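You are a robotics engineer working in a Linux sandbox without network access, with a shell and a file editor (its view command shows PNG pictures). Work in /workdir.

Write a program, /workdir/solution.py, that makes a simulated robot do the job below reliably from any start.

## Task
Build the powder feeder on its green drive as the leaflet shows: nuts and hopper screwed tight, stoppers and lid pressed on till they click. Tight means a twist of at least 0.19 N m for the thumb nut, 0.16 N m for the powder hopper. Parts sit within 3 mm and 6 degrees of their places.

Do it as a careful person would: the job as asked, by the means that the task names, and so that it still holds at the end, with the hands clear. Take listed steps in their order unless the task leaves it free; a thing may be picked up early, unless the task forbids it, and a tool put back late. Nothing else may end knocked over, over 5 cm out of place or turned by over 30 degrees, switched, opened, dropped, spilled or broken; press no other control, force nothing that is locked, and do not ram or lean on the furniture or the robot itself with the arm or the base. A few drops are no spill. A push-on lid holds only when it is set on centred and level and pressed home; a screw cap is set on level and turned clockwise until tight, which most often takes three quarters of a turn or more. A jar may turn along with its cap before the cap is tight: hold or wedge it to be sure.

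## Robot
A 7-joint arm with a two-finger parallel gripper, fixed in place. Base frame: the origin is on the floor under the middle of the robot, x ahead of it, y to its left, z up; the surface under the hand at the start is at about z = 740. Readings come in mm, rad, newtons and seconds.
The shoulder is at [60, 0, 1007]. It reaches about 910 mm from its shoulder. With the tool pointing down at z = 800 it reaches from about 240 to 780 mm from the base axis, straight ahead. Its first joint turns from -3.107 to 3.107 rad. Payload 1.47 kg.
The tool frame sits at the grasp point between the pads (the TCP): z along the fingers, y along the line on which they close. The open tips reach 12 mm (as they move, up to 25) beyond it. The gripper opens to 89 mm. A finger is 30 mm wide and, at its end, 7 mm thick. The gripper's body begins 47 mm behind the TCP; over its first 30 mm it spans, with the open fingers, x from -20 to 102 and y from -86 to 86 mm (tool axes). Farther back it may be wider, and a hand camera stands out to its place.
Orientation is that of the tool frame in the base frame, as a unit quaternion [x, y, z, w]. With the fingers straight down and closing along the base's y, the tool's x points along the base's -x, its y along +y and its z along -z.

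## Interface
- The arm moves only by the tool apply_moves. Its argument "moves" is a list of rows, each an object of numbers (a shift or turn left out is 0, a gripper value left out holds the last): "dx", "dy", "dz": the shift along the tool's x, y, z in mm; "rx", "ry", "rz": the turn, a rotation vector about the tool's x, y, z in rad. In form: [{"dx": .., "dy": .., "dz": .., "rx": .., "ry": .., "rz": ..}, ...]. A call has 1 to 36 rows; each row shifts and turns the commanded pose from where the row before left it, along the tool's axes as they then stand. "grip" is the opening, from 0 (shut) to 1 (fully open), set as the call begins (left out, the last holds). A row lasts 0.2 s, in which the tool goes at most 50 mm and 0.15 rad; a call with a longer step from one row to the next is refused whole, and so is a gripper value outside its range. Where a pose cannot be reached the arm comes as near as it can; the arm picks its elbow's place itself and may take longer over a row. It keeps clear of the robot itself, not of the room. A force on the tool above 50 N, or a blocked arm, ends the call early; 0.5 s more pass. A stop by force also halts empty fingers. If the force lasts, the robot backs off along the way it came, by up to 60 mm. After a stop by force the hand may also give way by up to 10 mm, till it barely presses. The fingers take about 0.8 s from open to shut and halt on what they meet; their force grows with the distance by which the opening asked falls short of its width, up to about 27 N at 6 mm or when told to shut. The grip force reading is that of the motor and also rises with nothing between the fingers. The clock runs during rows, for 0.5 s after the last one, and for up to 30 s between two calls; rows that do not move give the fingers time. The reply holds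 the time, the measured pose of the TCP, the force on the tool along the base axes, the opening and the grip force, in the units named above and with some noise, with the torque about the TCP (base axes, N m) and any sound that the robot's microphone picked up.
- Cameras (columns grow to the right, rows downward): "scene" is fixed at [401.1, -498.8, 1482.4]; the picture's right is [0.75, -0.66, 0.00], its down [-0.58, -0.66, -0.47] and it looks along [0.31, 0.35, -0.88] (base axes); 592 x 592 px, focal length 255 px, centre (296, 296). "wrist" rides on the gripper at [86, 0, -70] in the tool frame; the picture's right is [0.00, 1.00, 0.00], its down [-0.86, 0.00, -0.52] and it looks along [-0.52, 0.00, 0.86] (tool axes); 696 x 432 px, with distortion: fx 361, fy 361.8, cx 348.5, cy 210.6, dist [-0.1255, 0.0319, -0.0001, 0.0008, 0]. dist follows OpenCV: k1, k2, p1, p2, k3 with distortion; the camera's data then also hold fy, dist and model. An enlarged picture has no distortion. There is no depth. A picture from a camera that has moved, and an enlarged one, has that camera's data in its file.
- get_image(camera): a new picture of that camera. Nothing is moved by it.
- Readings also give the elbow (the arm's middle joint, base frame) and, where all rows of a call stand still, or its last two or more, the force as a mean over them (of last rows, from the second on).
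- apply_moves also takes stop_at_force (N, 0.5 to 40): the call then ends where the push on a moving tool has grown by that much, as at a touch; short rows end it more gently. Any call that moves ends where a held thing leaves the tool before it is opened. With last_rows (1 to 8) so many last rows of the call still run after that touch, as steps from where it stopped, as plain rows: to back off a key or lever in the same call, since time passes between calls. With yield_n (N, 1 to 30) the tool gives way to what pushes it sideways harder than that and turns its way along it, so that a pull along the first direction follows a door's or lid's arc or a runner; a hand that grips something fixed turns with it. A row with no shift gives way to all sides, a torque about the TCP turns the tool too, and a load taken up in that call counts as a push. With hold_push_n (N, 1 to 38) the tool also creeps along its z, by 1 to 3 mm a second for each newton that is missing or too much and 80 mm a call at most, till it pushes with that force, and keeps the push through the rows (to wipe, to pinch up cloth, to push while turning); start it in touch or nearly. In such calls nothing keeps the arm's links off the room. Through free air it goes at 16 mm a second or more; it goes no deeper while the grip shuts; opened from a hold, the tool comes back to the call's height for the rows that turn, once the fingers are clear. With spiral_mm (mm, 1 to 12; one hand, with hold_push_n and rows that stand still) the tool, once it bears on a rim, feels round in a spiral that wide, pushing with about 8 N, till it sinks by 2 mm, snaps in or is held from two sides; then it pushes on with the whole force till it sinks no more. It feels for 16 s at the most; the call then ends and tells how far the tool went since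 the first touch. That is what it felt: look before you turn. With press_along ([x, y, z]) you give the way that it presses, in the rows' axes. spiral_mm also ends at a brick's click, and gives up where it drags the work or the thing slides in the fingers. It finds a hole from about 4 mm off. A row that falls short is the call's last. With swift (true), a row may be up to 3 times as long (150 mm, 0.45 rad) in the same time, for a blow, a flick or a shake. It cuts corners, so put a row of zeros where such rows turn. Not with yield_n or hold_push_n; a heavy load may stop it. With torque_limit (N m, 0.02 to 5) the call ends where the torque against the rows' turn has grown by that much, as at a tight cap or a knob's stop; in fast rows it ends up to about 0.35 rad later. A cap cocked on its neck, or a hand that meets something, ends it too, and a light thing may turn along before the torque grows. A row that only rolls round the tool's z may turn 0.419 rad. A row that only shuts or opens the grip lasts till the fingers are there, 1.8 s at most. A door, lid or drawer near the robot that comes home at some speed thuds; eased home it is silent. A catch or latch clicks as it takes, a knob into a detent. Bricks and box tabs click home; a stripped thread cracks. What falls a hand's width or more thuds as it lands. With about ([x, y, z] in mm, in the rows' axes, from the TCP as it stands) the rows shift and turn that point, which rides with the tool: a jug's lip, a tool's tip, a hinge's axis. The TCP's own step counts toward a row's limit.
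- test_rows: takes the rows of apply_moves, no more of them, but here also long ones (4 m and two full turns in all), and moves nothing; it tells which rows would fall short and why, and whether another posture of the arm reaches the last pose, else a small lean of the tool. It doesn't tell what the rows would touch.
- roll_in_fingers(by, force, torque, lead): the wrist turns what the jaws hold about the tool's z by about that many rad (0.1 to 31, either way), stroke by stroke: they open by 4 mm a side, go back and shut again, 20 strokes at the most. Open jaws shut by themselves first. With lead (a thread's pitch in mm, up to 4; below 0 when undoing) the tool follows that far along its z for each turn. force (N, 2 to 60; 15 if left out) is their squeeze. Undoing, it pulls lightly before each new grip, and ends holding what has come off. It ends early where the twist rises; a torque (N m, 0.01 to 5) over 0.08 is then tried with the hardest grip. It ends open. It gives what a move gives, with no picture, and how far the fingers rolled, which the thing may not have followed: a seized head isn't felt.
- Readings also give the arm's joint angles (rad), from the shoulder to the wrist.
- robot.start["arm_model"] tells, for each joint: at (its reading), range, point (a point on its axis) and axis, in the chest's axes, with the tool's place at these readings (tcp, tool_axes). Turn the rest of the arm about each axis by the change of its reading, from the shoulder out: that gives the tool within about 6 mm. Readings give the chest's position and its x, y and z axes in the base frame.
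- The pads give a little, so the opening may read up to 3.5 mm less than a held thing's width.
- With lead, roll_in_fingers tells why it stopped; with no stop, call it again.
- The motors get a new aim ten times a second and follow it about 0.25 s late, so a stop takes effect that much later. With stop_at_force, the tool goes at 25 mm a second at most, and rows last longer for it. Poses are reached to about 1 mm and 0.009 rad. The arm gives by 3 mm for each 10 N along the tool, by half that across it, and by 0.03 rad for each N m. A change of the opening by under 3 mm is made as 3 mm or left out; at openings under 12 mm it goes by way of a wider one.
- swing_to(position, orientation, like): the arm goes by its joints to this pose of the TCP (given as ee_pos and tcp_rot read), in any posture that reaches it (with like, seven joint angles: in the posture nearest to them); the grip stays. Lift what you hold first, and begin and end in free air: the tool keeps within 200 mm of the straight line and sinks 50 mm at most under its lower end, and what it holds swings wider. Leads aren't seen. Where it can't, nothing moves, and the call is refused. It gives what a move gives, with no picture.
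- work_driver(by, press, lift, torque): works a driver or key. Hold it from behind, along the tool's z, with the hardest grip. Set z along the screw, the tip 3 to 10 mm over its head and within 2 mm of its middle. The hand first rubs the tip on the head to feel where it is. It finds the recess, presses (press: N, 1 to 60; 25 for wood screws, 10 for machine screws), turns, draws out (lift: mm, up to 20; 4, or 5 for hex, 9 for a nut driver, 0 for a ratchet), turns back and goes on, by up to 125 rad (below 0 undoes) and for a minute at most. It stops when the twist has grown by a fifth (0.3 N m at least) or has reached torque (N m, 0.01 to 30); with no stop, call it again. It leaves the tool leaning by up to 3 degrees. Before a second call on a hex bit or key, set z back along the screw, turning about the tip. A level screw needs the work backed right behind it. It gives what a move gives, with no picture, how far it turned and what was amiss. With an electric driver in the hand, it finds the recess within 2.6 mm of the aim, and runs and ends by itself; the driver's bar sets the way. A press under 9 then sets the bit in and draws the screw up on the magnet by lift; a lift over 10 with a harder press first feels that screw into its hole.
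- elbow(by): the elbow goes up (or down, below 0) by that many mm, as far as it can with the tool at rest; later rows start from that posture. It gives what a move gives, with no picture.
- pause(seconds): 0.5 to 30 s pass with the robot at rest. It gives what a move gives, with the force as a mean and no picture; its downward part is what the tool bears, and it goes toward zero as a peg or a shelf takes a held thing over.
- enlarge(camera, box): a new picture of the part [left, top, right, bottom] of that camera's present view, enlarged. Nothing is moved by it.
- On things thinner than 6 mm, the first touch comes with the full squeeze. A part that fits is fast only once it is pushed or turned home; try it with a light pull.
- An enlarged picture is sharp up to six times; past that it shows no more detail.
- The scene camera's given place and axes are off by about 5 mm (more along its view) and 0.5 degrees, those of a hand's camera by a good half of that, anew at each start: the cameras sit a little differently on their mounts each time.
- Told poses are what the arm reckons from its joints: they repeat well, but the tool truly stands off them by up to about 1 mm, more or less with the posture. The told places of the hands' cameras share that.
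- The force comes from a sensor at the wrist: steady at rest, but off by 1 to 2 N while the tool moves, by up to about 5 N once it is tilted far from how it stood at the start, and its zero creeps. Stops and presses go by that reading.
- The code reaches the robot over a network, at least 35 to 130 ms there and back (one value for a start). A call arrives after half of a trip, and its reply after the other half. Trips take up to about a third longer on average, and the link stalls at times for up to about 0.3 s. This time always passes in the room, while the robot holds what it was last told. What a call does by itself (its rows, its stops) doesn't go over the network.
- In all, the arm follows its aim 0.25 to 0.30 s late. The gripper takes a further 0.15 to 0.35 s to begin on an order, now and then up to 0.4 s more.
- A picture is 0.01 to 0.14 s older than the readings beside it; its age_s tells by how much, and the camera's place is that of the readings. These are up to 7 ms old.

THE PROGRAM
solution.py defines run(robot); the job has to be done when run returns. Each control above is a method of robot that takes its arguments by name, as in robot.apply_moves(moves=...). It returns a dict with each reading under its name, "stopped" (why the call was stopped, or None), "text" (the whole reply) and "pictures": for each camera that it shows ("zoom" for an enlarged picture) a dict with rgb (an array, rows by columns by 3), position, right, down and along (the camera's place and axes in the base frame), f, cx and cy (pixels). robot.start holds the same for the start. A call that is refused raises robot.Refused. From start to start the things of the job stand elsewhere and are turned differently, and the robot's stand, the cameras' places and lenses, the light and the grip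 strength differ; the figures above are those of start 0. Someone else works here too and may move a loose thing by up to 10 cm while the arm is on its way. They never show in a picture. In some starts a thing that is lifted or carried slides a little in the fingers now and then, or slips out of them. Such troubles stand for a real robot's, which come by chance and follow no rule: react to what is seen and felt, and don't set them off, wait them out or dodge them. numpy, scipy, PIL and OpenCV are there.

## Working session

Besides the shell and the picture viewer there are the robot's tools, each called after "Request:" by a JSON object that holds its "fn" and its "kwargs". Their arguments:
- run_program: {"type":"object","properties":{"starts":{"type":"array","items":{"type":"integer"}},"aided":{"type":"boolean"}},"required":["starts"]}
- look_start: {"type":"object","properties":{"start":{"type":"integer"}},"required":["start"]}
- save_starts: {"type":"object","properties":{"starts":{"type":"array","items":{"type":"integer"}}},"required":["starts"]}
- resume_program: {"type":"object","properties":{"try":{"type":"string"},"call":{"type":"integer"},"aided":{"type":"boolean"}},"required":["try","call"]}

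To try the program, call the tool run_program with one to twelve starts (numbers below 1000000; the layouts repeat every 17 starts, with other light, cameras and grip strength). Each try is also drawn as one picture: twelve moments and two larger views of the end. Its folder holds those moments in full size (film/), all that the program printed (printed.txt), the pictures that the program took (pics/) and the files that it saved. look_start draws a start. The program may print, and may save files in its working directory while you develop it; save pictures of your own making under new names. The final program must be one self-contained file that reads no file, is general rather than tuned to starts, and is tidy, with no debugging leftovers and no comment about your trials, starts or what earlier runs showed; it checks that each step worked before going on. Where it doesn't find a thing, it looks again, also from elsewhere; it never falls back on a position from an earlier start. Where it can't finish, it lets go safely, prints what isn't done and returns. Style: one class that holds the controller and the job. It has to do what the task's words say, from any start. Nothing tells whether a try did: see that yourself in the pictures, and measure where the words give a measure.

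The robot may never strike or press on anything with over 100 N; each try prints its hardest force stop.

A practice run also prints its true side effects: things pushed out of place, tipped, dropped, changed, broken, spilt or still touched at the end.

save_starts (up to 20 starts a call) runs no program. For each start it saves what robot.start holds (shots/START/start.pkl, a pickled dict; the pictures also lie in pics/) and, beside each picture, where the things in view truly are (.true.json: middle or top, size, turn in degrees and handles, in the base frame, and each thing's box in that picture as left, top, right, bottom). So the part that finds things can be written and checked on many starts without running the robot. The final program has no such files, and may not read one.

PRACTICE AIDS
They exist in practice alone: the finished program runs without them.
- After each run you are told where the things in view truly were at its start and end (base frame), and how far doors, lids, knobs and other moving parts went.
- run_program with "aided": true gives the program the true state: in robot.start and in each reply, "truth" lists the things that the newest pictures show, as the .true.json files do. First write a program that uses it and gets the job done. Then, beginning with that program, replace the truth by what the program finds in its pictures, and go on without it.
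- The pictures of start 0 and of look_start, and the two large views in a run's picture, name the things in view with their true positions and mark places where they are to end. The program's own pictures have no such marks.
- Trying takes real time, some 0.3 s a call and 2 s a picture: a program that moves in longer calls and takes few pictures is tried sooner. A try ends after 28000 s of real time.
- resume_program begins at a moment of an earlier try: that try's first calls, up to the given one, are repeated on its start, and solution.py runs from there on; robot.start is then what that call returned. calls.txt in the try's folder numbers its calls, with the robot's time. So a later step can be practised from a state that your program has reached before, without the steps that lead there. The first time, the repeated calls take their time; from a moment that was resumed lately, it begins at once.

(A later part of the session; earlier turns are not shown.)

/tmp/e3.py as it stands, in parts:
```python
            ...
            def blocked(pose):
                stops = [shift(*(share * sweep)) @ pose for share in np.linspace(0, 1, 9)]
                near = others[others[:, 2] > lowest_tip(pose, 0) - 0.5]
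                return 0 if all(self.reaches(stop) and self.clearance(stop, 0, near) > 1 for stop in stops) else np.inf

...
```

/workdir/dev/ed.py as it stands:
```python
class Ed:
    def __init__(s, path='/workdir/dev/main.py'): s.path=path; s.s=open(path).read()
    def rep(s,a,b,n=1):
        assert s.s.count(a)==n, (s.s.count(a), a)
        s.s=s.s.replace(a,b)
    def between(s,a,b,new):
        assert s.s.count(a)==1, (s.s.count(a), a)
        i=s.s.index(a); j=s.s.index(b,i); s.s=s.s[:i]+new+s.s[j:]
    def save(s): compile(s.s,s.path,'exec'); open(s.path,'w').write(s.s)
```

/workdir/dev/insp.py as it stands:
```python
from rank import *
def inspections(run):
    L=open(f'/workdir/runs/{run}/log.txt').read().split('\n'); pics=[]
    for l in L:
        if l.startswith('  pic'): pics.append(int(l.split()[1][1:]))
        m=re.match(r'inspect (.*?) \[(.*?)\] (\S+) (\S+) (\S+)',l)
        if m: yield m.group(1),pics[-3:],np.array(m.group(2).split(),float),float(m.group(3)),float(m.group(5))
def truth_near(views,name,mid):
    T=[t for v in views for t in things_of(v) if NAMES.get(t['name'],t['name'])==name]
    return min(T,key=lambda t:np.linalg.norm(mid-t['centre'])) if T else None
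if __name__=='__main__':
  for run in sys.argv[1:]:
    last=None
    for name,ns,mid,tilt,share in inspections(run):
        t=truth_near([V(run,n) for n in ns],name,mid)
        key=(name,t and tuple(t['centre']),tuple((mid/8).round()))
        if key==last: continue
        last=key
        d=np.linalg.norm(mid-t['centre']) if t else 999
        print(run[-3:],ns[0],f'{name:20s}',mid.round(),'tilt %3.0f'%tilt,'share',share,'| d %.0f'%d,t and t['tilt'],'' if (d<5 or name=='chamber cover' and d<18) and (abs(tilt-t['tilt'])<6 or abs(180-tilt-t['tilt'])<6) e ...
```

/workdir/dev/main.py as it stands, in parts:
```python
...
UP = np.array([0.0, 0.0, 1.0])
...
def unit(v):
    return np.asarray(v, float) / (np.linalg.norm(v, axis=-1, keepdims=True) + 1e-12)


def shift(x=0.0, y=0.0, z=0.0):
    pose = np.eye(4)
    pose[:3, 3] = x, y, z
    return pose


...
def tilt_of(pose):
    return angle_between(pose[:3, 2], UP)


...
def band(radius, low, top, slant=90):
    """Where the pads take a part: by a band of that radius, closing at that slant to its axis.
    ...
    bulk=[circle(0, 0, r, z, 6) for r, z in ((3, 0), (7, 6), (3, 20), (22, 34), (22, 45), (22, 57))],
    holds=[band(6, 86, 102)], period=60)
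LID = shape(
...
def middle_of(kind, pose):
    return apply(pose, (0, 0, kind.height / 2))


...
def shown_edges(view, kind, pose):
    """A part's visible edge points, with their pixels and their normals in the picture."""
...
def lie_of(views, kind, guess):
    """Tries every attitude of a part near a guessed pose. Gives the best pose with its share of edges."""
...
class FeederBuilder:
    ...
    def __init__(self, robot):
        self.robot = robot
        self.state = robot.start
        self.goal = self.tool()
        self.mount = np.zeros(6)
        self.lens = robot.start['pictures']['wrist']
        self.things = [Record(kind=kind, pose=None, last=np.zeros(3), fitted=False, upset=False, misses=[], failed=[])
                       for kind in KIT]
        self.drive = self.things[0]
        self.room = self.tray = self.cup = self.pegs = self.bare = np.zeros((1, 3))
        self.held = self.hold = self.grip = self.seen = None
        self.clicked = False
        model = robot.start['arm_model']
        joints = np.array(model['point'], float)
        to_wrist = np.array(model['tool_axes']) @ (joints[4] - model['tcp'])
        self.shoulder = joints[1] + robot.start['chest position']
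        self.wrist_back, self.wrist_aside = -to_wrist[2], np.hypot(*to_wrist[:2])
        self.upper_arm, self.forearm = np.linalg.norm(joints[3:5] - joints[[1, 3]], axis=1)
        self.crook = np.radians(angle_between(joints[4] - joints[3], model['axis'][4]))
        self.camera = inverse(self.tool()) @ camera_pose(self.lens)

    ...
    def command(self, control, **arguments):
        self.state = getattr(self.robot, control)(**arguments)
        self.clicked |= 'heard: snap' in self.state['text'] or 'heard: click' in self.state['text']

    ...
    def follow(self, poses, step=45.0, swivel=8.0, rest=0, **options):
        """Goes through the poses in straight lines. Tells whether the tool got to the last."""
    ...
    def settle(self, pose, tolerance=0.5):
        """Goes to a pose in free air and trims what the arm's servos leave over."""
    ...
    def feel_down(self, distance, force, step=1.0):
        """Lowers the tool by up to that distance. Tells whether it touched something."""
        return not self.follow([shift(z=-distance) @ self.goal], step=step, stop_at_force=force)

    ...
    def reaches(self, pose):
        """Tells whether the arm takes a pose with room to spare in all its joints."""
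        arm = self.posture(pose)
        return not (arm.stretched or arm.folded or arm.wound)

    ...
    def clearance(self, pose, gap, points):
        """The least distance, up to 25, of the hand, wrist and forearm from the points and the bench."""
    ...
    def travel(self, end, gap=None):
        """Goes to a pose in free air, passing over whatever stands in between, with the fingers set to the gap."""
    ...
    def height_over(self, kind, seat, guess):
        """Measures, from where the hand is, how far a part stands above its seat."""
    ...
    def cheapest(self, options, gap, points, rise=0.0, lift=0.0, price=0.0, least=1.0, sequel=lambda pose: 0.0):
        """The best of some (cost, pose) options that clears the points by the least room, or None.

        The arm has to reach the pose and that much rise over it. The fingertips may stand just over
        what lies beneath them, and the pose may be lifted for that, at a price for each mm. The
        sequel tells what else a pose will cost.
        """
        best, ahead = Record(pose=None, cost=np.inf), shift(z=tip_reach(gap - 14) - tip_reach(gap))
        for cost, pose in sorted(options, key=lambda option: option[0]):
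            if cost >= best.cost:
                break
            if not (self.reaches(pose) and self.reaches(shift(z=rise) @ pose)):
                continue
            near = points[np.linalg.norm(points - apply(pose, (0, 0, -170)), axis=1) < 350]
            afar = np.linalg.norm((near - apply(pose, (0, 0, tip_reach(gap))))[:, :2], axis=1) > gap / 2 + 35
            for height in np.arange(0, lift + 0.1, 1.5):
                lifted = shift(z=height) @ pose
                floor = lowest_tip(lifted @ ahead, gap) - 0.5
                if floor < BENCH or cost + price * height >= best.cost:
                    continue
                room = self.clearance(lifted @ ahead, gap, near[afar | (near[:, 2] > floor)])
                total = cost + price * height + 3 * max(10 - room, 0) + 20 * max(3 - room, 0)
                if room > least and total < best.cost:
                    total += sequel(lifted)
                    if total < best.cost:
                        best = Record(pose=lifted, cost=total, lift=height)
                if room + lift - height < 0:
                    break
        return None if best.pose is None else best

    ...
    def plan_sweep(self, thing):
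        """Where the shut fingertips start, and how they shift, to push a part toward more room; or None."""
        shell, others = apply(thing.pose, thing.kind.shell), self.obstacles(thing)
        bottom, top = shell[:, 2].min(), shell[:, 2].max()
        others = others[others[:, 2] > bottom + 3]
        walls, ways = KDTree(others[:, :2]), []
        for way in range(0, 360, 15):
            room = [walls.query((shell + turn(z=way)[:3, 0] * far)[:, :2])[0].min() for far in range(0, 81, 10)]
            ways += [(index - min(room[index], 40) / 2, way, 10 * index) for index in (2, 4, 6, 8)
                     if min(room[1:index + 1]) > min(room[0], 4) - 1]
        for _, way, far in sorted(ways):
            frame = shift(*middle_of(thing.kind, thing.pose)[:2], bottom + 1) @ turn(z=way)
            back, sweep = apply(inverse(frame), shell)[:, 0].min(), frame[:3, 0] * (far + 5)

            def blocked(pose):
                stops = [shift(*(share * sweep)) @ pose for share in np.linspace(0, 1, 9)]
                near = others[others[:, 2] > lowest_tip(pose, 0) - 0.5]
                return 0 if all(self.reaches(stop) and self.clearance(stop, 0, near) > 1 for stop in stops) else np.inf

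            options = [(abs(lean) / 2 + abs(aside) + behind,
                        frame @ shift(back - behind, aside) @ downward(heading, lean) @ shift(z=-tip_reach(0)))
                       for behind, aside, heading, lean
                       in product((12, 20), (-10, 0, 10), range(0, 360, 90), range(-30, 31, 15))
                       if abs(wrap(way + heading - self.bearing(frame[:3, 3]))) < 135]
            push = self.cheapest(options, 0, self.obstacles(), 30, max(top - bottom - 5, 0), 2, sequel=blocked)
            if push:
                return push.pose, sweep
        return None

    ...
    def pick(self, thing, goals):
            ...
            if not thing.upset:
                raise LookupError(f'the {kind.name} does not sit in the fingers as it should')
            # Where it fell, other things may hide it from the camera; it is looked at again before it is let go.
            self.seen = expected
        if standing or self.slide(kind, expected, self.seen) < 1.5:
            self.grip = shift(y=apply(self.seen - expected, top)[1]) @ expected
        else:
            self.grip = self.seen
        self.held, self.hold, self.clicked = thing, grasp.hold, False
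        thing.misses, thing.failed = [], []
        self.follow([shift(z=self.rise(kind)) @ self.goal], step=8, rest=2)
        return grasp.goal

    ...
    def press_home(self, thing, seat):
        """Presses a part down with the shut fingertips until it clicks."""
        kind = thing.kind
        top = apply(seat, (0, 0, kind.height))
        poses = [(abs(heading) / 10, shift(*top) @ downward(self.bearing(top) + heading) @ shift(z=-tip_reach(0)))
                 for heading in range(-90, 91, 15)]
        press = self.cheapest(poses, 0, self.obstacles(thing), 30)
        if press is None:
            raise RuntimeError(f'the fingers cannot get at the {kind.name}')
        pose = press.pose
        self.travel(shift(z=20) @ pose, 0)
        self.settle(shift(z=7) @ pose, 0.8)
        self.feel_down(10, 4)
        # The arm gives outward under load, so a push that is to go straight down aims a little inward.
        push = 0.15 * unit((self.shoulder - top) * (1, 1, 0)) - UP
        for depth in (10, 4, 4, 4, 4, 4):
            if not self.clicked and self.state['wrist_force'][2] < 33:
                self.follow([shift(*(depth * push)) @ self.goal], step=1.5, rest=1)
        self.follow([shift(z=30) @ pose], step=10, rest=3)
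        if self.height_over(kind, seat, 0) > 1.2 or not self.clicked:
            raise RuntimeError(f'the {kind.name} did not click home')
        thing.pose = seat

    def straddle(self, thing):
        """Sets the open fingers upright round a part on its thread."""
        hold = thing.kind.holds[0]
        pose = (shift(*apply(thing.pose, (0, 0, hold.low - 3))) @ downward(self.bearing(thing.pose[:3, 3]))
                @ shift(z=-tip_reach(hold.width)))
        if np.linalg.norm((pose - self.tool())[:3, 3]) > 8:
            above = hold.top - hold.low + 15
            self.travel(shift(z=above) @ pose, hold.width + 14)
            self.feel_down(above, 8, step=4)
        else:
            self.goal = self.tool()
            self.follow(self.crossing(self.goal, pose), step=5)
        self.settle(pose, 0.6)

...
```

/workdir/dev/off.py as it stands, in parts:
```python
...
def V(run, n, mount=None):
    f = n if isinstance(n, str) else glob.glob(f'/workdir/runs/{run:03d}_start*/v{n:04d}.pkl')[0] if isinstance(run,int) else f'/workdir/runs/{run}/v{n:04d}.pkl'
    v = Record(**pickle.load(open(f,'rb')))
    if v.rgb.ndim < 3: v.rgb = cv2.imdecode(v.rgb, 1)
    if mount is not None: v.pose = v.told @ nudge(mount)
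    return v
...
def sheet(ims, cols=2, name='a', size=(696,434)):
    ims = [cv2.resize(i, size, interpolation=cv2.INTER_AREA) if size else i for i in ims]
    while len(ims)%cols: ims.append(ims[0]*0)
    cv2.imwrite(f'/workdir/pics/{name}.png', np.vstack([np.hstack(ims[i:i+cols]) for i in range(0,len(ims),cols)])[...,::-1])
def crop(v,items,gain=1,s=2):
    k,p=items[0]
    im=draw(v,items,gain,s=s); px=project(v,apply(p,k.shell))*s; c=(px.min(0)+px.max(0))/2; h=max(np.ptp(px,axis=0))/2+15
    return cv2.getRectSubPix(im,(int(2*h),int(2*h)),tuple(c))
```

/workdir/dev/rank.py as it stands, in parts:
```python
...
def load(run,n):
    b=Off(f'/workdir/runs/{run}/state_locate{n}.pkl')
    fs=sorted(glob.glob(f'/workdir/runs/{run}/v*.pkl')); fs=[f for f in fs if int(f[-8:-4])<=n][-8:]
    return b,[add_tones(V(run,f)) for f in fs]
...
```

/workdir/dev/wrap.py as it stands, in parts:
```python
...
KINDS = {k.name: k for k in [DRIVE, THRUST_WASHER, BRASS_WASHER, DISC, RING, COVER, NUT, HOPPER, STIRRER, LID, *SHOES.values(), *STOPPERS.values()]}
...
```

```bash
cd /workdir && cat > /tmp/t6.py <<'E'
from insp import *
import main
out=[]
for run in sys.argv[2:]:
    last=set()
    for name,ns,mid,tilt,share in inspections(run):
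        views=[V(run,n) for n in ns]; t=truth_near(views,name,mid); kind=KINDS[name]
        if t is None: continue
        guesses=[p for n,p in views[0].things if n==name and p is not None]
        guess=min(guesses,key=lambda p:np.linalg.norm(middle_of(kind,p)-mid))
        near=np.linalg.norm(middle_of(kind,guess)-t['centre'])<kind.size/2+6
        key=(name,tuple(np.round(np.array(t['centre'])/3)),near)
        if key in last or (not near and share<.3): continue
        last.add(key)
        cands=[]
        old=main.refine
        def spy(level,kind,pose,freedom):
            r=old(level,kind,pose,freedom); cands.append((level,r)); return r
        main.refine=spy; main.lie_of(views,kind,guess); main.refine=old
        rows=[]
        for level,(p,s) in cands:
            n=sum(max(len(shown_edges(v,kind,p)[0]),20) for v in level)
            rows.append((p,s,n))
        out.append((run,ns,name,t,guess,rows))
        print(run[-3:],ns[0],name,t['tilt'],near,[(round(tilt_of(p)),round(s,2),n) for p,s,n in sorted(rows[-7:],key=lambda r:-r[1])],flush=True)
pickle.dump(out,open(sys.argv[1],'wb'))
E
(dev/py /tmp/t6.py /tmp/i1.pkl 030_start171 030_start173 029_start161 029_start162 027_start141 027_start142 028_start146 028_start150 > /tmp/r1.txt 2>&1 & dev/py /tmp/t6.py /tmp/i2.pkl 030_start172 030_start175 029_start164 029_start165 027_start143 027_start144 028_start152 028_start157 > /tmp/r2.txt 2>&1 &) ; sleep 5; echo started
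```

```text
started
```

```bash
cd /workdir && cat > /tmp/e4.py <<'E'
from ed import Ed
e=Ed()
e.rep('''        The arm has to reach the pose and that much rise over it. The fingertips may stand just over
        what lies beneath them, and the pose may be lifted for that, at a price for each mm. The
        sequel tells what else a pose will cost.
''','''        The arm has to reach the pose and that much rise over it, and the way straight down has to be
        free. The fingertips may stand just over what lies beneath them, and the pose may be lifted for
        that, at a price for each mm. The sequel tells what else a pose will cost.
''')
e.rep('''                room = self.clearance(lifted @ ahead, gap, near[afar | (near[:, 2] > floor)])
''','''                beside = near[afar | (near[:, 2] > floor)]
                room = self.clearance(lifted @ ahead, gap, beside)
''')
e.rep('''                if room > least and total < best.cost:
''','''                if room > least and total < best.cost and all(
                        self.clearance(shift(z=over) @ lifted @ ahead, gap, beside) > 0 for over in range(10, 91, 10)):
''')
e.rep('''                return 0 if all(self.reaches(stop) and self.clearance(stop, 0, near) > 1 for stop in stops) else np.inf
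''','''                free = all(self.reaches(stop) and self.clearance(stop, 0, near) > 1 for stop in stops)
                return 0 if free and min(self.clearance(stop, 0, shell) for stop in stops[:5]) < -3 else np.inf
''')
e.rep("def blocked(pose):","def sweeping(pose):")
e.rep("sequel=blocked)","sequel=sweeping)")
e.rep("holds=[band(6, 86, 102)], period=60)","holds=[band(6, 86, 102), band(22, 34, 57, slant=85)], period=60)")
e.between('''        pose = press.pose
''','''    def straddle(''','''        # The arm gives outward under load, so a push that is to go straight down aims a little inward.
        push = 0.15 * unit((self.shoulder - top) * (1, 1, 0)) - UP
        for _ in range(3):
            self.travel(shift(z=20) @ press.pose, 0)
            self.settle(shift(z=7) @ press.pose, 0.8)
            earlier = self.clicks
            self.feel_down(10, 4)
            for depth in (10, 4, 4, 4, 4, 4):
                if depth > 4 or self.clicks == earlier and self.state['wrist_force'][2] < 33:
                    self.follow([shift(*(depth * push)) @ self.goal], step=1.5, rest=1)
            self.follow([shift(z=30) @ press.pose], step=10, rest=3)
            with suppress(LookupError):
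                if self.height_over(kind, seat, 0) < (2 if self.clicks else 0.3):
                    thing.pose = seat
                    return
        raise RuntimeError(f'the {kind.name} did not click home')

''')
e.rep("        self.clicked = False\n","        self.clicks = 0\n")
e.rep("self.clicked |= 'heard: snap'","self.clicks += 'heard: snap'")
e.rep("self.held, self.hold, self.clicked = thing, grasp.hold, False","self.held, self.hold, self.clicks = thing, grasp.hold, 0")
e.save()
E
dev/py /tmp/e4.py; grep -h "heard" runs/02[3-9]*/log.txt runs/030*/log.txt | grep -o "heard: [a-z, ]*" | sort | uniq -c; grep -h -B3 "heard: snap" runs/028_start15[07]/log.txt | sed -e "s/{'moves': /{/; s/ mean force: \[[^]]*\]//; s/  */ /g" | cut -c1-150
```

```text
     24 heard: snap
     21 heard: snap 
     20 heard: thud
      7 heard: thud 
 #323 {10, 'stop_at_force': 4} t 867.4 [ 612.9 -138. 860. ] F [0.3 0.2 0.7] Mz 0.0 gap 0.0 q3/7 -0.21 0.71 stopped in row 10: TOUCH
 #324 {8} t 869.6 [ 613.2 -138.3 859.6] F [-2.7 1.8 14.9] Mz 0.0 gap 0.0 q3/7 -0.21 0.7 
 #325 {4} t 871.0 [ 613.3 -138.2 859.5] F [-3.5 1.4 19. ] Mz 0.0 gap 0.0 q3/7 -0.21 0.71 
 #326 {4} t 872.4 [ 613.3 -138. 858.6] F [-4.2 2.4 23.2] Mz 0.0 gap 0.0 q3/7 -0.21 0.7 heard: snap
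--
 #353 {10, 'stop_at_force': 4} t 918.6 [614.1 -22.5 859.9] F [0.3 0.2 0.8] Mz 0.0 gap 0.0 q3/7 -0.14 0.74 stopped in row 10: TOUCH
 #354 {8} t 920.8 [614.5 -22.6 859.6] F [-2.8 0.7 14.4] Mz 0.01 gap 0.0 q3/7 -0.14 0.73 
 #355 {4} t 922.2 [614.6 -22.5 859.5] F [-4. 1.2 18.8] Mz 0.0 gap 0.0 q3/7 -0.14 0.73 
 #356 {4} t 923.6 [614.1 -22.5 858.5] F [-5.6 0.7 23.2] Mz -0.01 gap 0.0 q3/7 -0.14 0.73 heard: snap
--
 #445 {3} t 1141.4 [666.7 -80. 968.6] F [0.2 0.1 0.3] Mz 0.01 gap 0.0 q3/7 -0.06 -0.01
 #446 {10, 'stop_at_force': 4} t 1143.9 [666.6 -79.8 963.6] F [-0.1 0.1 1.1] Mz 0.0 gap 0.0 q3/7 -0.06 -0.01 stopped in row 10: TOUCH
 #447 {8} t 1146.2 [666.6 -79.8 963.1] F [-2.2 0.5 12.5] Mz 0.0 gap 0.0 q3/7 -0.06 -0.01 
 #448 {4} t 1147.6 [666.4 -80.2 962.1] F [-2.1 -0.4 15.4] Mz 0.01 gap 0.0 q3/7 -0.06 -0.01 heard: snap
--
 #452 {10, 'stop_at_force': 4} t 1180.1 [ 612.7 -137.2 859.7] F [-0.1 -0.7 0.6] Mz 0.0 gap 0.0 q3/7 -0.22 0.71 stopped in row 10: TOUCH
 #453 {8} t 1182.3 [ 613. -137. 859.4] F [-3.1 0. 14.8] Mz -0.01 gap 0.0 q3/7 -0.22 0.71 
 #454 {4} t 1183.8 [ 613.1 -137.1 859.3] F [-3.5 1. 18.9] Mz -0.01 gap 0.0 q3/7 -0.21 0.7 
 #455 {4} t 1185.2 [ 613.1 -137.2 858.2] F [-5.7 1.7 23.5] Mz -0.02 gap 0.0 q3/7 -0.21 0.7 heard: snap
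--
 #482 {10, 'stop_at_force': 4} t 1232.5 [613.5 -21.2 859.6] F [ 0.1 -0.8 0.8] Mz 0.0 gap 0.0 q3/7 -0.14 0.74 stopped in row 9: TOUCH
 #483 {8} t 1234.8 [613.7 -21.3 859.3] F [-3.2 -0.2 14.7] Mz 0.0 gap 0.0 q3/7 -0.14 0.74 
 #484 {4} t 1236.2 [614.7 -21.1 859.1] F [-5.1 0. 19.3] Mz 0.0 gap 0.0 q3/7 -0.14 0.74 
 #485 {4} t 1237.7 [614.2 -21. 858.2] F [-6.5 -0.5 23.7] Mz -0.02 gap 0.0 q3/7 -0.14 0.74 heard: snap
--
 #577 {3} t 1498.6 [665.6 -79.6 969.9] F [ 0.1 -0.5 0.5] Mz -0.01 gap 0.0 q3/7 -0.07 -0.02
 #578 {10, 'stop_at_force': 4} t 1501.5 [666.3 -79.7 963.3] F [-0.1 -0.5 1.4] Mz -0.01 gap 0.0 q3/7 -0.07 -0.02 stopped in row 10: TOUCH
 #579 {8} t 1503.7 [666.3 -79.5 962.8] F [-1.3 -0.6 11.8] Mz -0.01 gap 0.0 q3/7 -0.07 -0.02 
 #580 {4} t 1505.2 [666.1 -79.7 961.8] F [-0.7 -0.8 15.1] Mz 0.0 gap 0.0 q3/7 -0.07 -0.02 heard: snap
```

```bash
sleep 420; cat /tmp/r1.txt /tmp/r2.txt | cut -c1-190; ls /tmp/i?.pkl
```

```text
171 113 white shoe 90 True [(90, np.float64(0.67), 565), (90, np.float64(0.67), 563), (90, np.float64(0.66), 566), (90, np.float64(0.66), 563), (90, np.float64(0.66), 565), (92, np.float64(0
171 143 white shoe 90 True [(90, np.float64(0.57), 570), (90, np.float64(0.57), 570), (90, np.float64(0.56), 571), (90, np.float64(0.55), 571), (90, np.float64(0.55), 571), (91, np.float64(0
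171 177 white shoe 90 True [(91, np.float64(0.48), 570), (91, np.float64(0.48), 568), (91, np.float64(0.47), 571), (91, np.float64(0.47), 571), (91, np.float64(0.47), 568), (91, np.float64(0
171 197 white shoe 90 True [(90, np.float64(0.65), 566), (90, np.float64(0.65), 566), (90, np.float64(0.64), 563), (90, np.float64(0.64), 561), (90, np.float64(0.64), 562), (90, np.float64(0
171 241 powder hopper 0 True [(0, np.float64(0.77), 1806), (0, np.float64(0.77), 1806), (0, np.float64(0.77), 1806), (0, np.float64(0.77), 1806), (0, np.float64(0.76), 1806), (0, np.float64(
171 294 stirrer 90 True [(92, np.float64(0.59), 701), (92, np.float64(0.59), 704), (92, np.float64(0.58), 703), (93, np.float64(0.57), 695), (93, np.float64(0.57), 695), (93, np.float64(0.56
171 325 stirrer 90 True [(90, np.float64(0.55), 694), (87, np.float64(0.55), 699), (90, np.float64(0.54), 696), (88, np.float64(0.53), 699), (88, np.float64(0.53), 699), (87, np.float64(0.53
171 349 stirrer 90 True [(90, np.float64(0.61), 697), (90, np.float64(0.61), 696), (90, np.float64(0.6), 699), (90, np.float64(0.59), 698), (90, np.float64(0.59), 697), (90, np.float64(0.58)
171 393 hopper lid 0 True [(180, np.float64(0.81), 586), (180, np.float64(0.79), 585), (180, np.float64(0.78), 585), (180, np.float64(0.73), 586), (0, np.float64(0.72), 1500), (179, np.float
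171 500 hopper lid 0 False [(104, np.float64(0.32), 970), (104, np.float64(0.21), 954), (78, np.float64(0.18), 837), (104, np.float64(0.12), 1059), (121, np.float64(0.12), 735), (121, np.flo
173 104 white shoe 0 True [(0, np.float64(0.59), 506), (0, np.float64(0.58), 508), (0, np.float64(0.58), 506), (0, np.float64(0.58), 508), (0, np.float64(0.58), 508), (0, np.float64(0.58), 5
173 131 powder hopper 0 True [(0, np.float64(0.89), 1796), (0, np.float64(0.88), 1796), (0, np.float64(0.88), 1795), (0, np.float64(0.88), 1794), (0, np.float64(0.88), 1795), (0, np.float64(
173 168 stirrer 36 True [(80, np.float64(0.28), 698), (154, np.float64(0.26), 678), (96, np.float64(0.25), 685), (155, np.float64(0.24), 676), (133, np.float64(0.22), 686), (160, np.float64(
173 235 hopper lid 0 True [(180, np.float64(0.88), 585), (180, np.float64(0.88), 585), (180, np.float64(0.88), 585), (180, np.float64(0.87), 585), (180, np.float64(0.86), 585), (180, np.floa
173 265 hopper lid 0 False [(76, np.float64(0.32), 864), (75, np.float64(0.29), 965), (106, np.float64(0.28), 838), (104, np.float64(0.22), 1042), (76, np.float64(0.21), 1040), (108, np.floa
161 260 thumb nut 180 True [(180, np.float64(0.45), 583), (180, np.float64(0.43), 586), (180, np.float64(0.42), 587), (180, np.float64(0.42), 588), (1, np.float64(0.41), 647), (179, np.float
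161 282 thumb nut 180 True [(179, np.float64(0.51), 585), (179, np.float64(0.49), 584), (179, np.float64(0.49), 583), (179, np.float64(0.49), 586), (179, np.float64(0.48), 584), (180, np.flo
161 302 thumb nut 90 True [(90, np.float64(0.42), 622), (90, np.float64(0.42), 621), (90, np.float64(0.41), 623), (90, np.float64(0.41), 621), (90, np.float64(0.4), 623), (91, np.float64(0.2
161 359 black shoe 0 True [(0, np.float64(0.61), 517), (0, np.float64(0.6), 517), (0, np.float64(0.6), 517), (0, np.float64(0.6), 515), (0, np.float64(0.6), 517), (0, np.float64(0.6), 517), 
161 415 white shoe 33 True [(33, np.float64(0.61), 510), (33, np.float64(0.61), 510), (33, np.float64(0.6), 508), (33, np.float64(0.6), 509), (33, np.float64(0.6), 510), (34, np.float64(0.6)
161 456 red stopper 0 True [(0, np.float64(0.64), 390), (0, np.float64(0.63), 390), (0, np.float64(0.63), 390), (0, np.float64(0.63), 390), (1, np.float64(0.62), 390), (1, np.float64(0.62), 
161 481 blue stopper 0 True [(1, np.float64(0.62), 388), (1, np.float64(0.61), 388), (1, np.float64(0.61), 388), (1, np.float64(0.61), 388), (1, np.float64(0.61), 388), (1, np.float64(0.6), 
162 81 chamber cover 0 True [(0, np.float64(0.84), 2623), (0, np.float64(0.84), 2623), (0, np.float64(0.84), 2623), (0, np.float64(0.84), 2623), (0, np.float64(0.84), 2623), (0, np.float64(0
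162 168 thumb nut 180 True [(1, np.float64(0.55), 639), (1, np.float64(0.55), 639), (179, np.float64(0.54), 585), (179, np.float64(0.53), 585), (179, np.float64(0.52), 587), (179, np.float64
162 235 thumb nut 180 True [(0, np.float64(0.53), 638), (0, np.float64(0.52), 638), (0, np.float64(0.52), 638), (0, np.float64(0.51), 638), (0, np.float64(0.51), 638), (179, np.float64(0.5),
162 262 thumb nut 180 True [(177, np.float64(0.51), 585), (178, np.float64(0.47), 587), (176, np.float64(0.45), 583), (174, np.float64(0.41), 583), (172, np.float64(0.39), 580), (172, np.flo
162 289 thumb nut 90 True [(90, np.float64(0.5), 565), (90, np.float64(0.49), 564), (90, np.float64(0.49), 564), (92, np.float64(0.23), 604), (48, np.float64(0.16), 627), (32, np.float64(0.1
162 329 thumb nut 0 True [(0, np.float64(0.6), 639), (0, np.float64(0.6), 639), (0, np.float64(0.6), 639), (0, np.float64(0.59), 639), (0, np.float64(0.59), 639), (0, np.float64(0.58), 639),
162 378 black shoe 90 True [(90, np.float64(0.68), 540), (90, np.float64(0.68), 541), (99, np.float64(0.23), 530), (70, np.float64(0.22), 535), (81, np.float64(0.2), 543), (4, np.float64(0.2
162 404 black shoe 90 True [(90, np.float64(0.65), 572), (90, np.float64(0.65), 569), (90, np.float64(0.65), 571), (90, np.float64(0.64), 571), (90, np.float64(0.64), 571), (90, np.float64(0
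162 446 white shoe 0 True [(0, np.float64(0.69), 510), (0, np.float64(0.69), 511), (0, np.float64(0.69), 510), (0, np.float64(0.69), 510), (0, np.float64(0.68), 511), (0, np.float64(0.68), 5
162 489 red stopper 180 True [(180, np.float64(0.63), 499), (180, np.float64(0.62), 498), (180, np.float64(0.62), 498), (180, np.float64(0.61), 497), (1, np.float64(0.56), 393), (1, np.float
162 623 blue stopper 0 True [(0, np.float64(0.75), 388), (0, np.float64(0.75), 388), (0, np.float64(0.75), 388), (0, np.float64(0.75), 388), (0, np.float64(0.75), 388), (0, np.float64(0.74),
141 49 white thrust washer 47 True [(47, np.float64(0.66), 826), (48, np.float64(0.59), 827), (40, np.float64(0.23), 831), (46, np.float64(0.22), 839), (40, np.float64(0.22), 832), (40, np.f
141 92 metering disc 24 True [(24, np.float64(0.71), 1325), (159, np.float64(0.52), 585), (159, np.float64(0.51), 584), (26, np.float64(0.5), 1327), (151, np.float64(0.42), 629), (151, np.fl
141 139 chamber ring 11 True [(12, np.float64(0.83), 1335), (12, np.float64(0.82), 1337), (12, np.float64(0.82), 1337), (12, np.float64(0.82), 1337), (12, np.float64(0.82), 1334), (12, np.fl
141 283 chamber cover 16 True [(16, np.float64(0.85), 2619), (16, np.float64(0.85), 2619), (16, np.float64(0.85), 2619), (16, np.float64(0.85), 2619), (16, np.float64(0.85), 2619), (16, np.f
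141 337 brass washer 180 True [(1, np.float64(0.64), 479), (1, np.float64(0.63), 478), (1, np.float64(0.63), 478), (1, np.float64(0.63), 478), (1, np.float64(0.62), 479), (1, np.float64(0.62
141 372 brass washer 0 True [(5, np.float64(0.62), 486), (5, np.float64(0.61), 486), (4, np.float64(0.61), 486), (4, np.float64(0.6), 485), (4, np.float64(0.6), 486), (4, np.float64(0.6), 48
141 407 brass washer 0 True [(0, np.float64(0.71), 480), (0, np.float64(0.7), 481), (0, np.float64(0.7), 481), (0, np.float64(0.7), 481), (0, np.float64(0.69), 479), (0, np.float64(0.69), 48
141 461 thumb nut 180 True [(179, np.float64(0.56), 521), (179, np.float64(0.54), 520), (179, np.float64(0.54), 520), (179, np.float64(0.52), 519), (1, np.float64(0.41), 611), (1, np.float64
172 122 white shoe 0 True [(0, np.float64(0.82), 511), (0, np.float64(0.82), 511), (0, np.float64(0.81), 511), (0, np.float64(0.81), 511), (0, np.float64(0.81), 511), (0, np.float64(0.81), 5
172 157 white shoe 180 True [(180, np.float64(0.47), 579), (180, np.float64(0.47), 577), (174, np.float64(0.28), 579), (173, np.float64(0.28), 578), (25, np.float64(0.23), 478), (2, np.float
172 341 powder hopper 0 True [(0, np.float64(0.78), 1865), (0, np.float64(0.78), 1867), (0, np.float64(0.78), 1867), (0, np.float64(0.76), 1869), (4, np.float64(0.4), 1862), (21, np.float64(
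172 402 stirrer 1 True [(0, np.float64(0.66), 661), (0, np.float64(0.66), 661), (0, np.float64(0.66), 661), (1, np.float64(0.6), 652), (1, np.float64(0.56), 647), (54, np.float64(0.25), 655)
172 443 hopper lid 0 True [(0, np.float64(0.86), 1492), (0, np.float64(0.86), 1491), (180, np.float64(0.85), 577), (180, np.float64(0.84), 577), (180, np.float64(0.82), 576), (176, np.float6
175 113 white shoe 180 True [(180, np.float64(0.6), 574), (180, np.float64(0.59), 577), (180, np.float64(0.59), 576), (171, np.float64(0.28), 576), (173, np.float64(0.25), 577), (10, np.floa
175 145 white shoe 180 True [(180, np.float64(0.68), 573), (180, np.float64(0.68), 573), (180, np.float64(0.68), 579), (180, np.float64(0.64), 580), (178, np.float64(0.4), 579), (176, np.flo
175 167 white shoe 90 True [(90, np.float64(0.68), 564), (90, np.float64(0.68), 564), (90, np.float64(0.67), 560), (90, np.float64(0.67), 563), (90, np.float64(0.67), 561), (90, np.float64(0
175 225 powder hopper 90 True [(91, np.float64(0.61), 1834), (87, np.float64(0.24), 1833), (36, np.float64(0.2), 1863), (106, np.float64(0.2), 1831), (91, np.float64(0.19), 1838), (83, np.fl
175 245 powder hopper 0 True [(0, np.float64(0.79), 1795), (0, np.float64(0.79), 1798), (0, np.float64(0.79), 1798), (0, np.float64(0.79), 1798), (0, np.float64(0.79), 1798), (0, np.float64(
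175 320 stirrer 90 True [(88, np.float64(0.61), 710), (88, np.float64(0.61), 711), (88, np.float64(0.61), 710), (88, np.float64(0.6), 711), (85, np.float64(0.51), 711), (84, np.float64(0.5),
175 351 stirrer 90 True [(88, np.float64(0.6), 712), (88, np.float64(0.6), 712), (89, np.float64(0.57), 710), (86, np.float64(0.56), 712), (86, np.float64(0.56), 713), (86, np.float64(0.56),
175 507 hopper lid 0 True [(180, np.float64(0.84), 585), (180, np.float64(0.84), 585), (180, np.float64(0.84), 584), (180, np.float64(0.83), 586), (180, np.float64(0.83), 586), (180, np.floa
175 537 hopper lid 0 False [(106, np.float64(0.31), 963), (106, np.float64(0.29), 957), (75, np.float64(0.28), 956), (75, np.float64(0.15), 979), (114, np.float64(0.1), 968), (120, np.float6
164 93 thumb nut 0 True [(0, np.float64(0.57), 638), (0, np.float64(0.57), 638), (0, np.float64(0.57), 638), (0, np.float64(0.57), 638), (0, np.float64(0.56), 638), (1, np.float64(0.56), 639
164 256 thumb nut 0 True [(1, np.float64(0.61), 639), (1, np.float64(0.61), 639), (1, np.float64(0.6), 639), (1, np.float64(0.6), 639), (1, np.float64(0.6), 639), (1, np.float64(0.59), 639),
164 285 black shoe 0 True [(0, np.float64(0.61), 509), (0, np.float64(0.61), 509), (0, np.float64(0.61), 509), (0, np.float64(0.61), 507), (0, np.float64(0.61), 509), (4, np.float64(0.42), 5
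164 322 white shoe 90 True [(90, np.float64(0.63), 583), (90, np.float64(0.63), 583), (90, np.float64(0.63), 585), (90, np.float64(0.61), 584), (90, np.float64(0.61), 581), (90, np.float64(0
164 376 white shoe 90 True [(90, np.float64(0.63), 589), (90, np.float64(0.63), 590), (90, np.float64(0.62), 592), (90, np.float64(0.62), 592), (90, np.float64(0.62), 590), (90, np.float64(0
164 488 red stopper 90 True [(91, np.float64(0.62), 494), (91, np.float64(0.62), 497), (90, np.float64(0.61), 497), (90, np.float64(0.6), 498), (90, np.float64(0.6), 496), (87, np.float64(0.
164 543 blue stopper 90 True [(90, np.float64(0.46), 494), (88, np.float64(0.45), 496), (90, np.float64(0.45), 494), (90, np.float64(0.44), 496), (89, np.float64(0.34), 493), (87, np.float64
165 98 thumb nut 180 True [(179, np.float64(0.51), 589), (179, np.float64(0.51), 589), (1, np.float64(0.5), 640), (1, np.float64(0.5), 640), (1, np.float64(0.5), 640), (179, np.float64(0.48)
165 119 thumb nut 178 True [(179, np.float64(0.61), 587), (179, np.float64(0.61), 586), (179, np.float64(0.6), 586), (179, np.float64(0.6), 585), (179, np.float64(0.59), 585), (0, np.float64
165 140 thumb nut 54 True [(53, np.float64(0.54), 636), (53, np.float64(0.51), 637), (53, np.float64(0.51), 638), (15, np.float64(0.19), 644), (12, np.float64(0.19), 642), (11, np.float64(0.
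165 196 thumb nut 0 True [(2, np.float64(0.59), 639), (2, np.float64(0.59), 640), (1, np.float64(0.59), 639), (1, np.float64(0.59), 639), (1, np.float64(0.58), 639), (1, np.float64(0.57), 63
165 267 black shoe 0 True [(0, np.float64(0.65), 508), (0, np.float64(0.65), 508), (0, np.float64(0.65), 508), (0, np.float64(0.65), 508), (0, np.float64(0.64), 508), (0, np.float64(0.64), 5
165 292 white shoe 0 True [(0, np.float64(0.69), 506), (0, np.float64(0.68), 506), (0, np.float64(0.68), 506), (0, np.float64(0.68), 506), (0, np.float64(0.68), 506), (0, np.float64(0.68), 5
165 349 red stopper 90 True [(91, np.float64(0.57), 495), (91, np.float64(0.56), 495), (91, np.float64(0.56), 496), (91, np.float64(0.55), 495), (91, np.float64(0.55), 494), (91, np.float64(
165 401 blue stopper 90 True [(90, np.float64(0.5), 446), (90, np.float64(0.49), 441), (90, np.float64(0.49), 441), (90, np.float64(0.49), 442), (90, np.float64(0.48), 441), (92, np.float64(
143 67 white thrust washer 0 True [(1, np.float64(0.6), 798), (1, np.float64(0.6), 798), (1, np.float64(0.6), 798), (1, np.float64(0.6), 798), (1, np.float64(0.59), 798), (1, np.float64(0.59
143 122 metering disc 0 True [(0, np.float64(0.65), 1285), (0, np.float64(0.65), 1285), (0, np.float64(0.65), 1285), (0, np.float64(0.65), 1285), (179, np.float64(0.54), 571), (179, np.float
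143 166 chamber ring 10 True [(10, np.float64(0.82), 1345), (11, np.float64(0.82), 1345), (11, np.float64(0.82), 1346), (11, np.float64(0.81), 1345), (11, np.float64(0.81), 1344), (11, np.fl
143 223 chamber cover 0 True [(1, np.float64(0.84), 2582), (1, np.float64(0.84), 2582), (1, np.float64(0.84), 2582), (1, np.float64(0.84), 2582), (1, np.float64(0.84), 2582), (1, np.float64(
143 281 brass washer 0 True [(6, np.float64(0.46), 496), (6, np.float64(0.45), 495), (6, np.float64(0.44), 495), (6, np.float64(0.43), 495), (6, np.float64(0.43), 495), (6, np.float64(0.43),
143 319 brass washer 0 True [(0, np.float64(0.9), 478), (0, np.float64(0.89), 479), (0, np.float64(0.89), 479), (0, np.float64(0.89), 479), (0, np.float64(0.88), 478), (0, np.float64(0.88), 
143 360 brass washer 0 True [(2, np.float64(0.63), 482), (2, np.float64(0.63), 484), (2, np.float64(0.63), 485), (2, np.float64(0.62), 485), (2, np.float64(0.62), 485), (2, np.float64(0.62),
143 432 thumb nut 180 True [(179, np.float64(0.61), 526), (179, np.float64(0.57), 525), (1, np.float64(0.5), 611), (1, np.float64(0.49), 611), (1, np.float64(0.49), 611), (1, np.float64(0.49
144 69 white thrust washer 0 True [(1, np.float64(0.54), 799), (1, np.float64(0.54), 799), (1, np.float64(0.54), 799), (1, np.float64(0.54), 799), (1, np.float64(0.54), 799), (1, np.float64(
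144 122 metering disc 15 True [(15, np.float64(0.69), 1392), (15, np.float64(0.69), 1392), (15, np.float64(0.69), 1392), (15, np.float64(0.69), 1393), (15, np.float64(0.68), 1392), (15, np.f
144 165 chamber ring 0 True [(0, np.float64(0.79), 1466), (0, np.float64(0.79), 1466), (0, np.float64(0.79), 1466), (0, np.float64(0.78), 1466), (0, np.float64(0.78), 1466), (0, np.float64(0
144 193 chamber ring 0 True [(0, np.float64(0.77), 1469), (0, np.float64(0.77), 1469), (0, np.float64(0.76), 1469), (0, np.float64(0.76), 1469), (0, np.float64(0.76), 1469), (0, np.float64(0
144 225 chamber ring 0 True [(0, np.float64(0.76), 1388), (0, np.float64(0.76), 1388), (4, np.float64(0.58), 1390), (4, np.float64(0.57), 1392), (4, np.float64(0.57), 1392), (4, np.float64(0ls: cannot access '/tmp/i?.pkl': No such file or directory
```

```bash
cd /workdir && dev/sum 029_start162 | awk '/^PICK thumb nut/{f=1} /^PICK black/{f=0} f' | grep -vE "^(LOCATE|PICK)" | grep -v "in tool" | cut -c1-110 | head -90; ls /tmp/i?.pkl
```

```text
first thumb nut [659.69 180.46 763.68] 0.88
second thumb nut [660.53 180.62 762.93] [659.65 180.41 761.91] 0.0 0.82 0.34
 true [660. 180. 770.] [762. 779.] tilt 0 yaw 90.0
 true [703. 229. 770.] [762. 779.] tilt 0 yaw 86.0
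grasp [659.65 180.41 795.9 ] 16.75 0.0 0.0 25.0 11.53 0.0 False
in hand thumb nut [ 0.6 -0.05 -0.17] [-0.18 0.18 0. ] 0.9
 true [660. 180. 771.] [762. 779.] tilt 0 yaw 90.0
 true [703. 229. 770.] [762. 779.] tilt 0 yaw 86.0
FORCED DROP thumb nut 0.74 [651.5 14.7 873.7]
MISHAP the thumb nut slipped out of the fingers
inspect thumb nut [645.95 -11.66 835.61] 58.25 90.12 0.17
 true [548. 22. 748.] [740. 757.] tilt 180 yaw -21.0
 true [703. 229. 770.] [762. 779.] tilt 0 yaw 86.0
inspect thumb nut [667.18 -79.23 823.07] 162.63 -9.69 0.28
 true [548. 22. 748.] [740. 757.] tilt 180 yaw -21.0
 true [703. 229. 770.] [762. 779.] tilt 0 yaw 86.0
first thumb nut [670.64 -79.11 811.43] 0.17
MISHAP the thumb nut is not where it was seen
inspect thumb nut [547.99 22.47 741.76] 0.54 23.5 0.55
 true [548. 22. 748.] [740. 757.] tilt 180 yaw -21.0
 true [703. 229. 770.] [762. 779.] tilt 0 yaw 86.0
first thumb nut [548.37 22.8 734.49] 0.62
second thumb nut [548.73 22.72 734.03] [548.34 22.75 733.61] -0.03 0.57 0.17
 true [548. 22. 748.] [740. 757.] tilt 180 yaw -21.0
 true [703. 229. 770.] [762. 779.] tilt 0 yaw 86.0
grasp [548.34 22.75 767.6 ] 2.67 0.0 0.0 25.0 15.79 0.0 False
in hand thumb nut [ 0.47 -0.01 -0.48] [-0.29 0.35 -0. ] 0.55
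 true [548. 22. 749.] [740. 757.] tilt 180 yaw -21.0
 true [703. 229. 770.] [762. 779.] tilt 0 yaw 86.0
FORCED DROP thumb nut 0.51 [599.7 2.2 872.2]
MISHAP the thumb nut slipped out of the fingers
inspect thumb nut [645.34 -23.3 823.84] 61.52 132.73 0.13
 true [622. -7. 822.] [814. 831.] tilt 180 yaw -17.0
 true [703. 229. 770.] [762. 779.] tilt 0 yaw 86.0
inspect thumb nut [666.3 -81.44 826.15] 153.7 -120.36 0.26
 true [622. -7. 822.] [814. 831.] tilt 180 yaw -17.0
 true [703. 229. 770.] [762. 779.] tilt 0 yaw 86.0
first thumb nut [670.93 -78.96 812.98] 0.18
MISHAP the thumb nut is not where it was seen
inspect thumb nut [622.26 -7.17 816.08] 0.21 29.03 0.53
 true [622. -7. 822.] [814. 831.] tilt 180 yaw -17.0
 true [703. 229. 770.] [762. 779.] tilt 0 yaw 86.0
first thumb nut [622.25 -7.09 808.39] 0.63
second thumb nut [622.59 -7.28 808.24] [622.23 -7.18 807.84] 0.15 0.5 0.17
 true [622. -7. 822.] [814. 831.] tilt 180 yaw -17.0
 true [703. 229. 770.] [762. 779.] tilt 0 yaw 86.0
grasp [622.23 -7.18 841.84] -0.73 0.0 0.0 25.0 15.59 0.0 False
in hand thumb nut [ 0.65 0.01 -0.27] [ 0.03 0.22 -0. ] 0.52
 true [622. -7. 823.] [814. 831.] tilt 180 yaw -16.0
 true [703. 229. 770.] [762. 779.] tilt 0 yaw 86.0
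in hand thumb nut [-0.02 -0.02 0.02] [ 0.02 0.02 -0. ] 0.53
short by -2.17 [ 0.61 -0.04 -2.17]
height thumb nut [-0.36 0.08 -1.31] [-0.05 0.07 -0.9 ] 0.1
 true [651. -19. 822.] [814. 831.] tilt 180 yaw -14.0
 true [703. 229. 770.] [762. 779.] tilt 0 yaw 86.0
MISHAP the thumb nut does not show in its place
inspect thumb nut [650.54 -18.42 823.23] 176.69 36.28 0.51
 true [651. -19. 822.] [814. 831.] tilt 180 yaw -14.0
 true [703. 229. 770.] [762. 779.] tilt 0 yaw 86.0
inspect thumb nut [650.47 -18.37 822.75] 179.21 28.98 0.52
 true [651. -19. 822.] [814. 831.] tilt 180 yaw -14.0
 true [703. 229. 770.] [762. 779.] tilt 0 yaw 86.0
grasp [639.78 -5.13 839.68] -53.52 66.0 1.5 25.0 122.45 90.0 True
in hand thumb nut [ 1.17 -0.13 1.65] [0.23 9.52 0.41] 0.5
 true [651. -19. 823.] [814. 831.] tilt 180 yaw -14.0
 true [703. 229. 770.] [762. 779.] tilt 0 yaw 86.0
in hand thumb nut [-3.53 0.07 1.4 ] [-0.34 -5.49 -0.56] 0.51
SLID
inspect thumb nut [ 438.64 -243.57 752.47] 89.74 57.61 0.5
 true [ 439. -244. 753.] [735. 770.] tilt 90 yaw -33.0
 true [703. 229. 770.] [762. 779.] tilt 0 yaw 86.0
grasp [ 449.02 -227.21 767.15] -122.39 60.0 3.0 25.0 98.9 0.0 False
in hand thumb nut [ 0.4 0.04 -0.24] [ 0.24 0.29 -0.14] 0.7
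 true [ 439. -244. 752.] [735. 770.] tilt 90 yaw -32.0
 true [703. 229. 770.] [762. 779.] tilt 0 yaw 86.0
in hand thumb nut [-0.42 -0.01 0.41] [-0.11 -0.28 0.06] 0.69
short by -0.26 [ 0.2 -0.32 -0.25]
height thumb nut [ 0.38 -0.65 6.1 ] [-0.11 -0.18 5.75] 0.65
 true [650. -19. 832.] [824. 841.] tilt 0 yaw 98.0
 true [703. 229. 770.] [762. 779.] tilt 0 yaw 86.0
RESULT ok thumb nut 5 452.1
first thumb nut [702.63 229.63 763.43] 0.96
second thumb nut [703.56 228.89 770.38] [703.18 229.31 769.8 ] 0.0 0.0 0.98
 true [650. -19. 832.] [824. 841.] tilt 0 yaw 98.0
 true [657. 203. 770.] [762. 779.] tilt 0 yaw 46.0
MISHAP the thumb nut is not where it was seen
inspect thumb nut [656.69 202.74 770.83] 0.48 15.46 0.6
 true [650. -19. 832.] [824. 841.] tilt 0 yaw 98.0
 true [657. 203. 770.] [762. 779.] tilt 0 yaw 46.0
first thumb nut [656.84 202.82 763.62] 0.91ls: cannot access '/tmp/i?.pkl': No such file or directory
```

```bash
cd /workdir && sleep 60; ls /tmp/i?.pkl; cat > /tmp/t7.py <<'E'
from insp import *
D=pickle.load(open('/tmp/i1.pkl','rb'))
ims=[]
for run,ns,name,t,guess,rows in D:
    if run.endswith('162') and ns[0] in (168,235):
        last=sorted(rows[-7:],key=lambda r:-r[1])
        up=[r for r in last if tilt_of(r[0])<20][0]; dn=[r for r in last if tilt_of(r[0])>160][0]
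        for n in ns[1:]:
            v=V(run,n); k=KINDS[name]
            ims+=[cv2.resize(crop(v,[(k,r[0])],1.3,2),(350,350)) for r in (up,dn)]
sheet(ims,4,size=None)
E
dev/py /tmp/t7.py
```

```text
/tmp/i2.pklTraceback (most recent call last):
  File "/tmp/t7.py", line 2, in <module>
    D=pickle.load(open('/tmp/i1.pkl','rb'))
                  ~~~~^^^^^^^^^^^^^^^^^^^^
FileNotFoundError: [Errno 2] No such file or directory: '/tmp/i1.pkl'
```

View /workdir/pics/a.png

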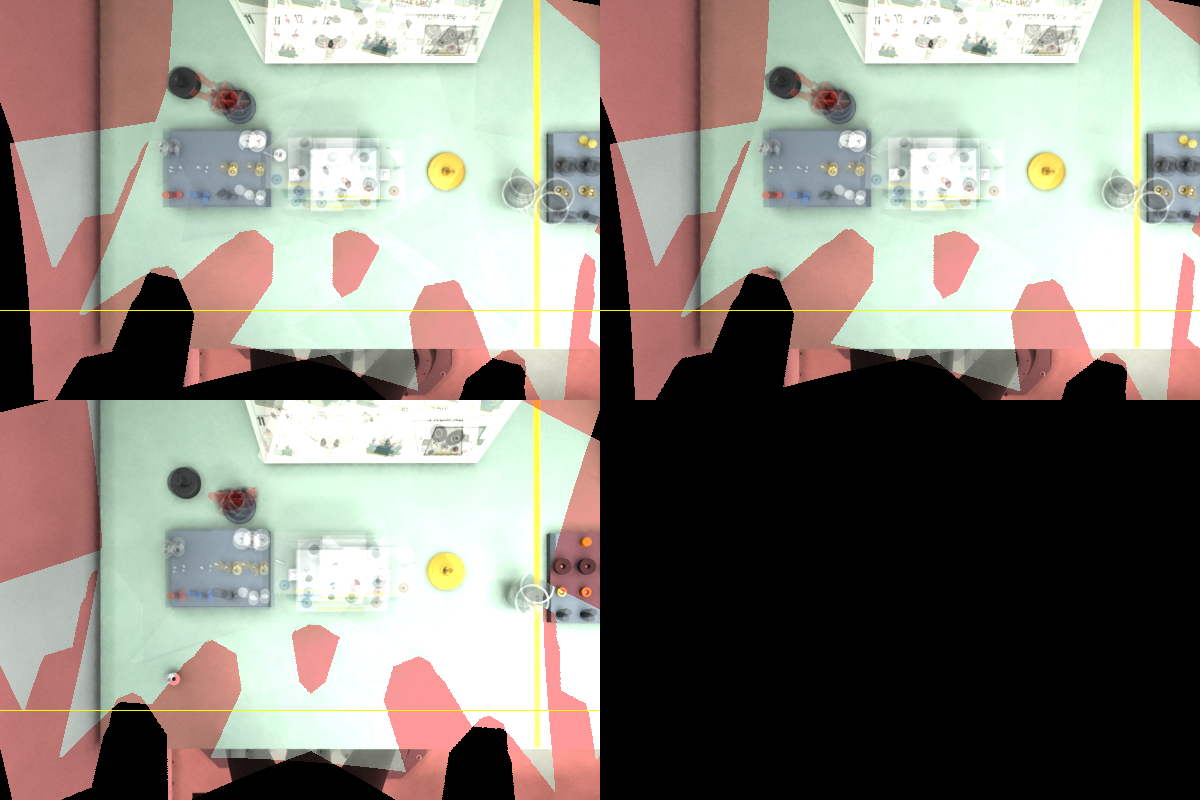

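```bash
cd /workdir && for i in $(seq 50); do [ -f /tmp/i1.pkl ] && break; sleep 8; done; tail -2 /tmp/r1.txt | cut -c1-100; dev/py /tmp/t7.py
```

```text
146 122 chamber cover 0 True [(0, np.float64(0.9), 2624), (0, np.float64(0.9), 2624), (0, np.float64
150 75 metering disc 0 True [(0, np.float64(0.74), 1409), (0, np.float64(0.74), 1409), (0, np.float6
```

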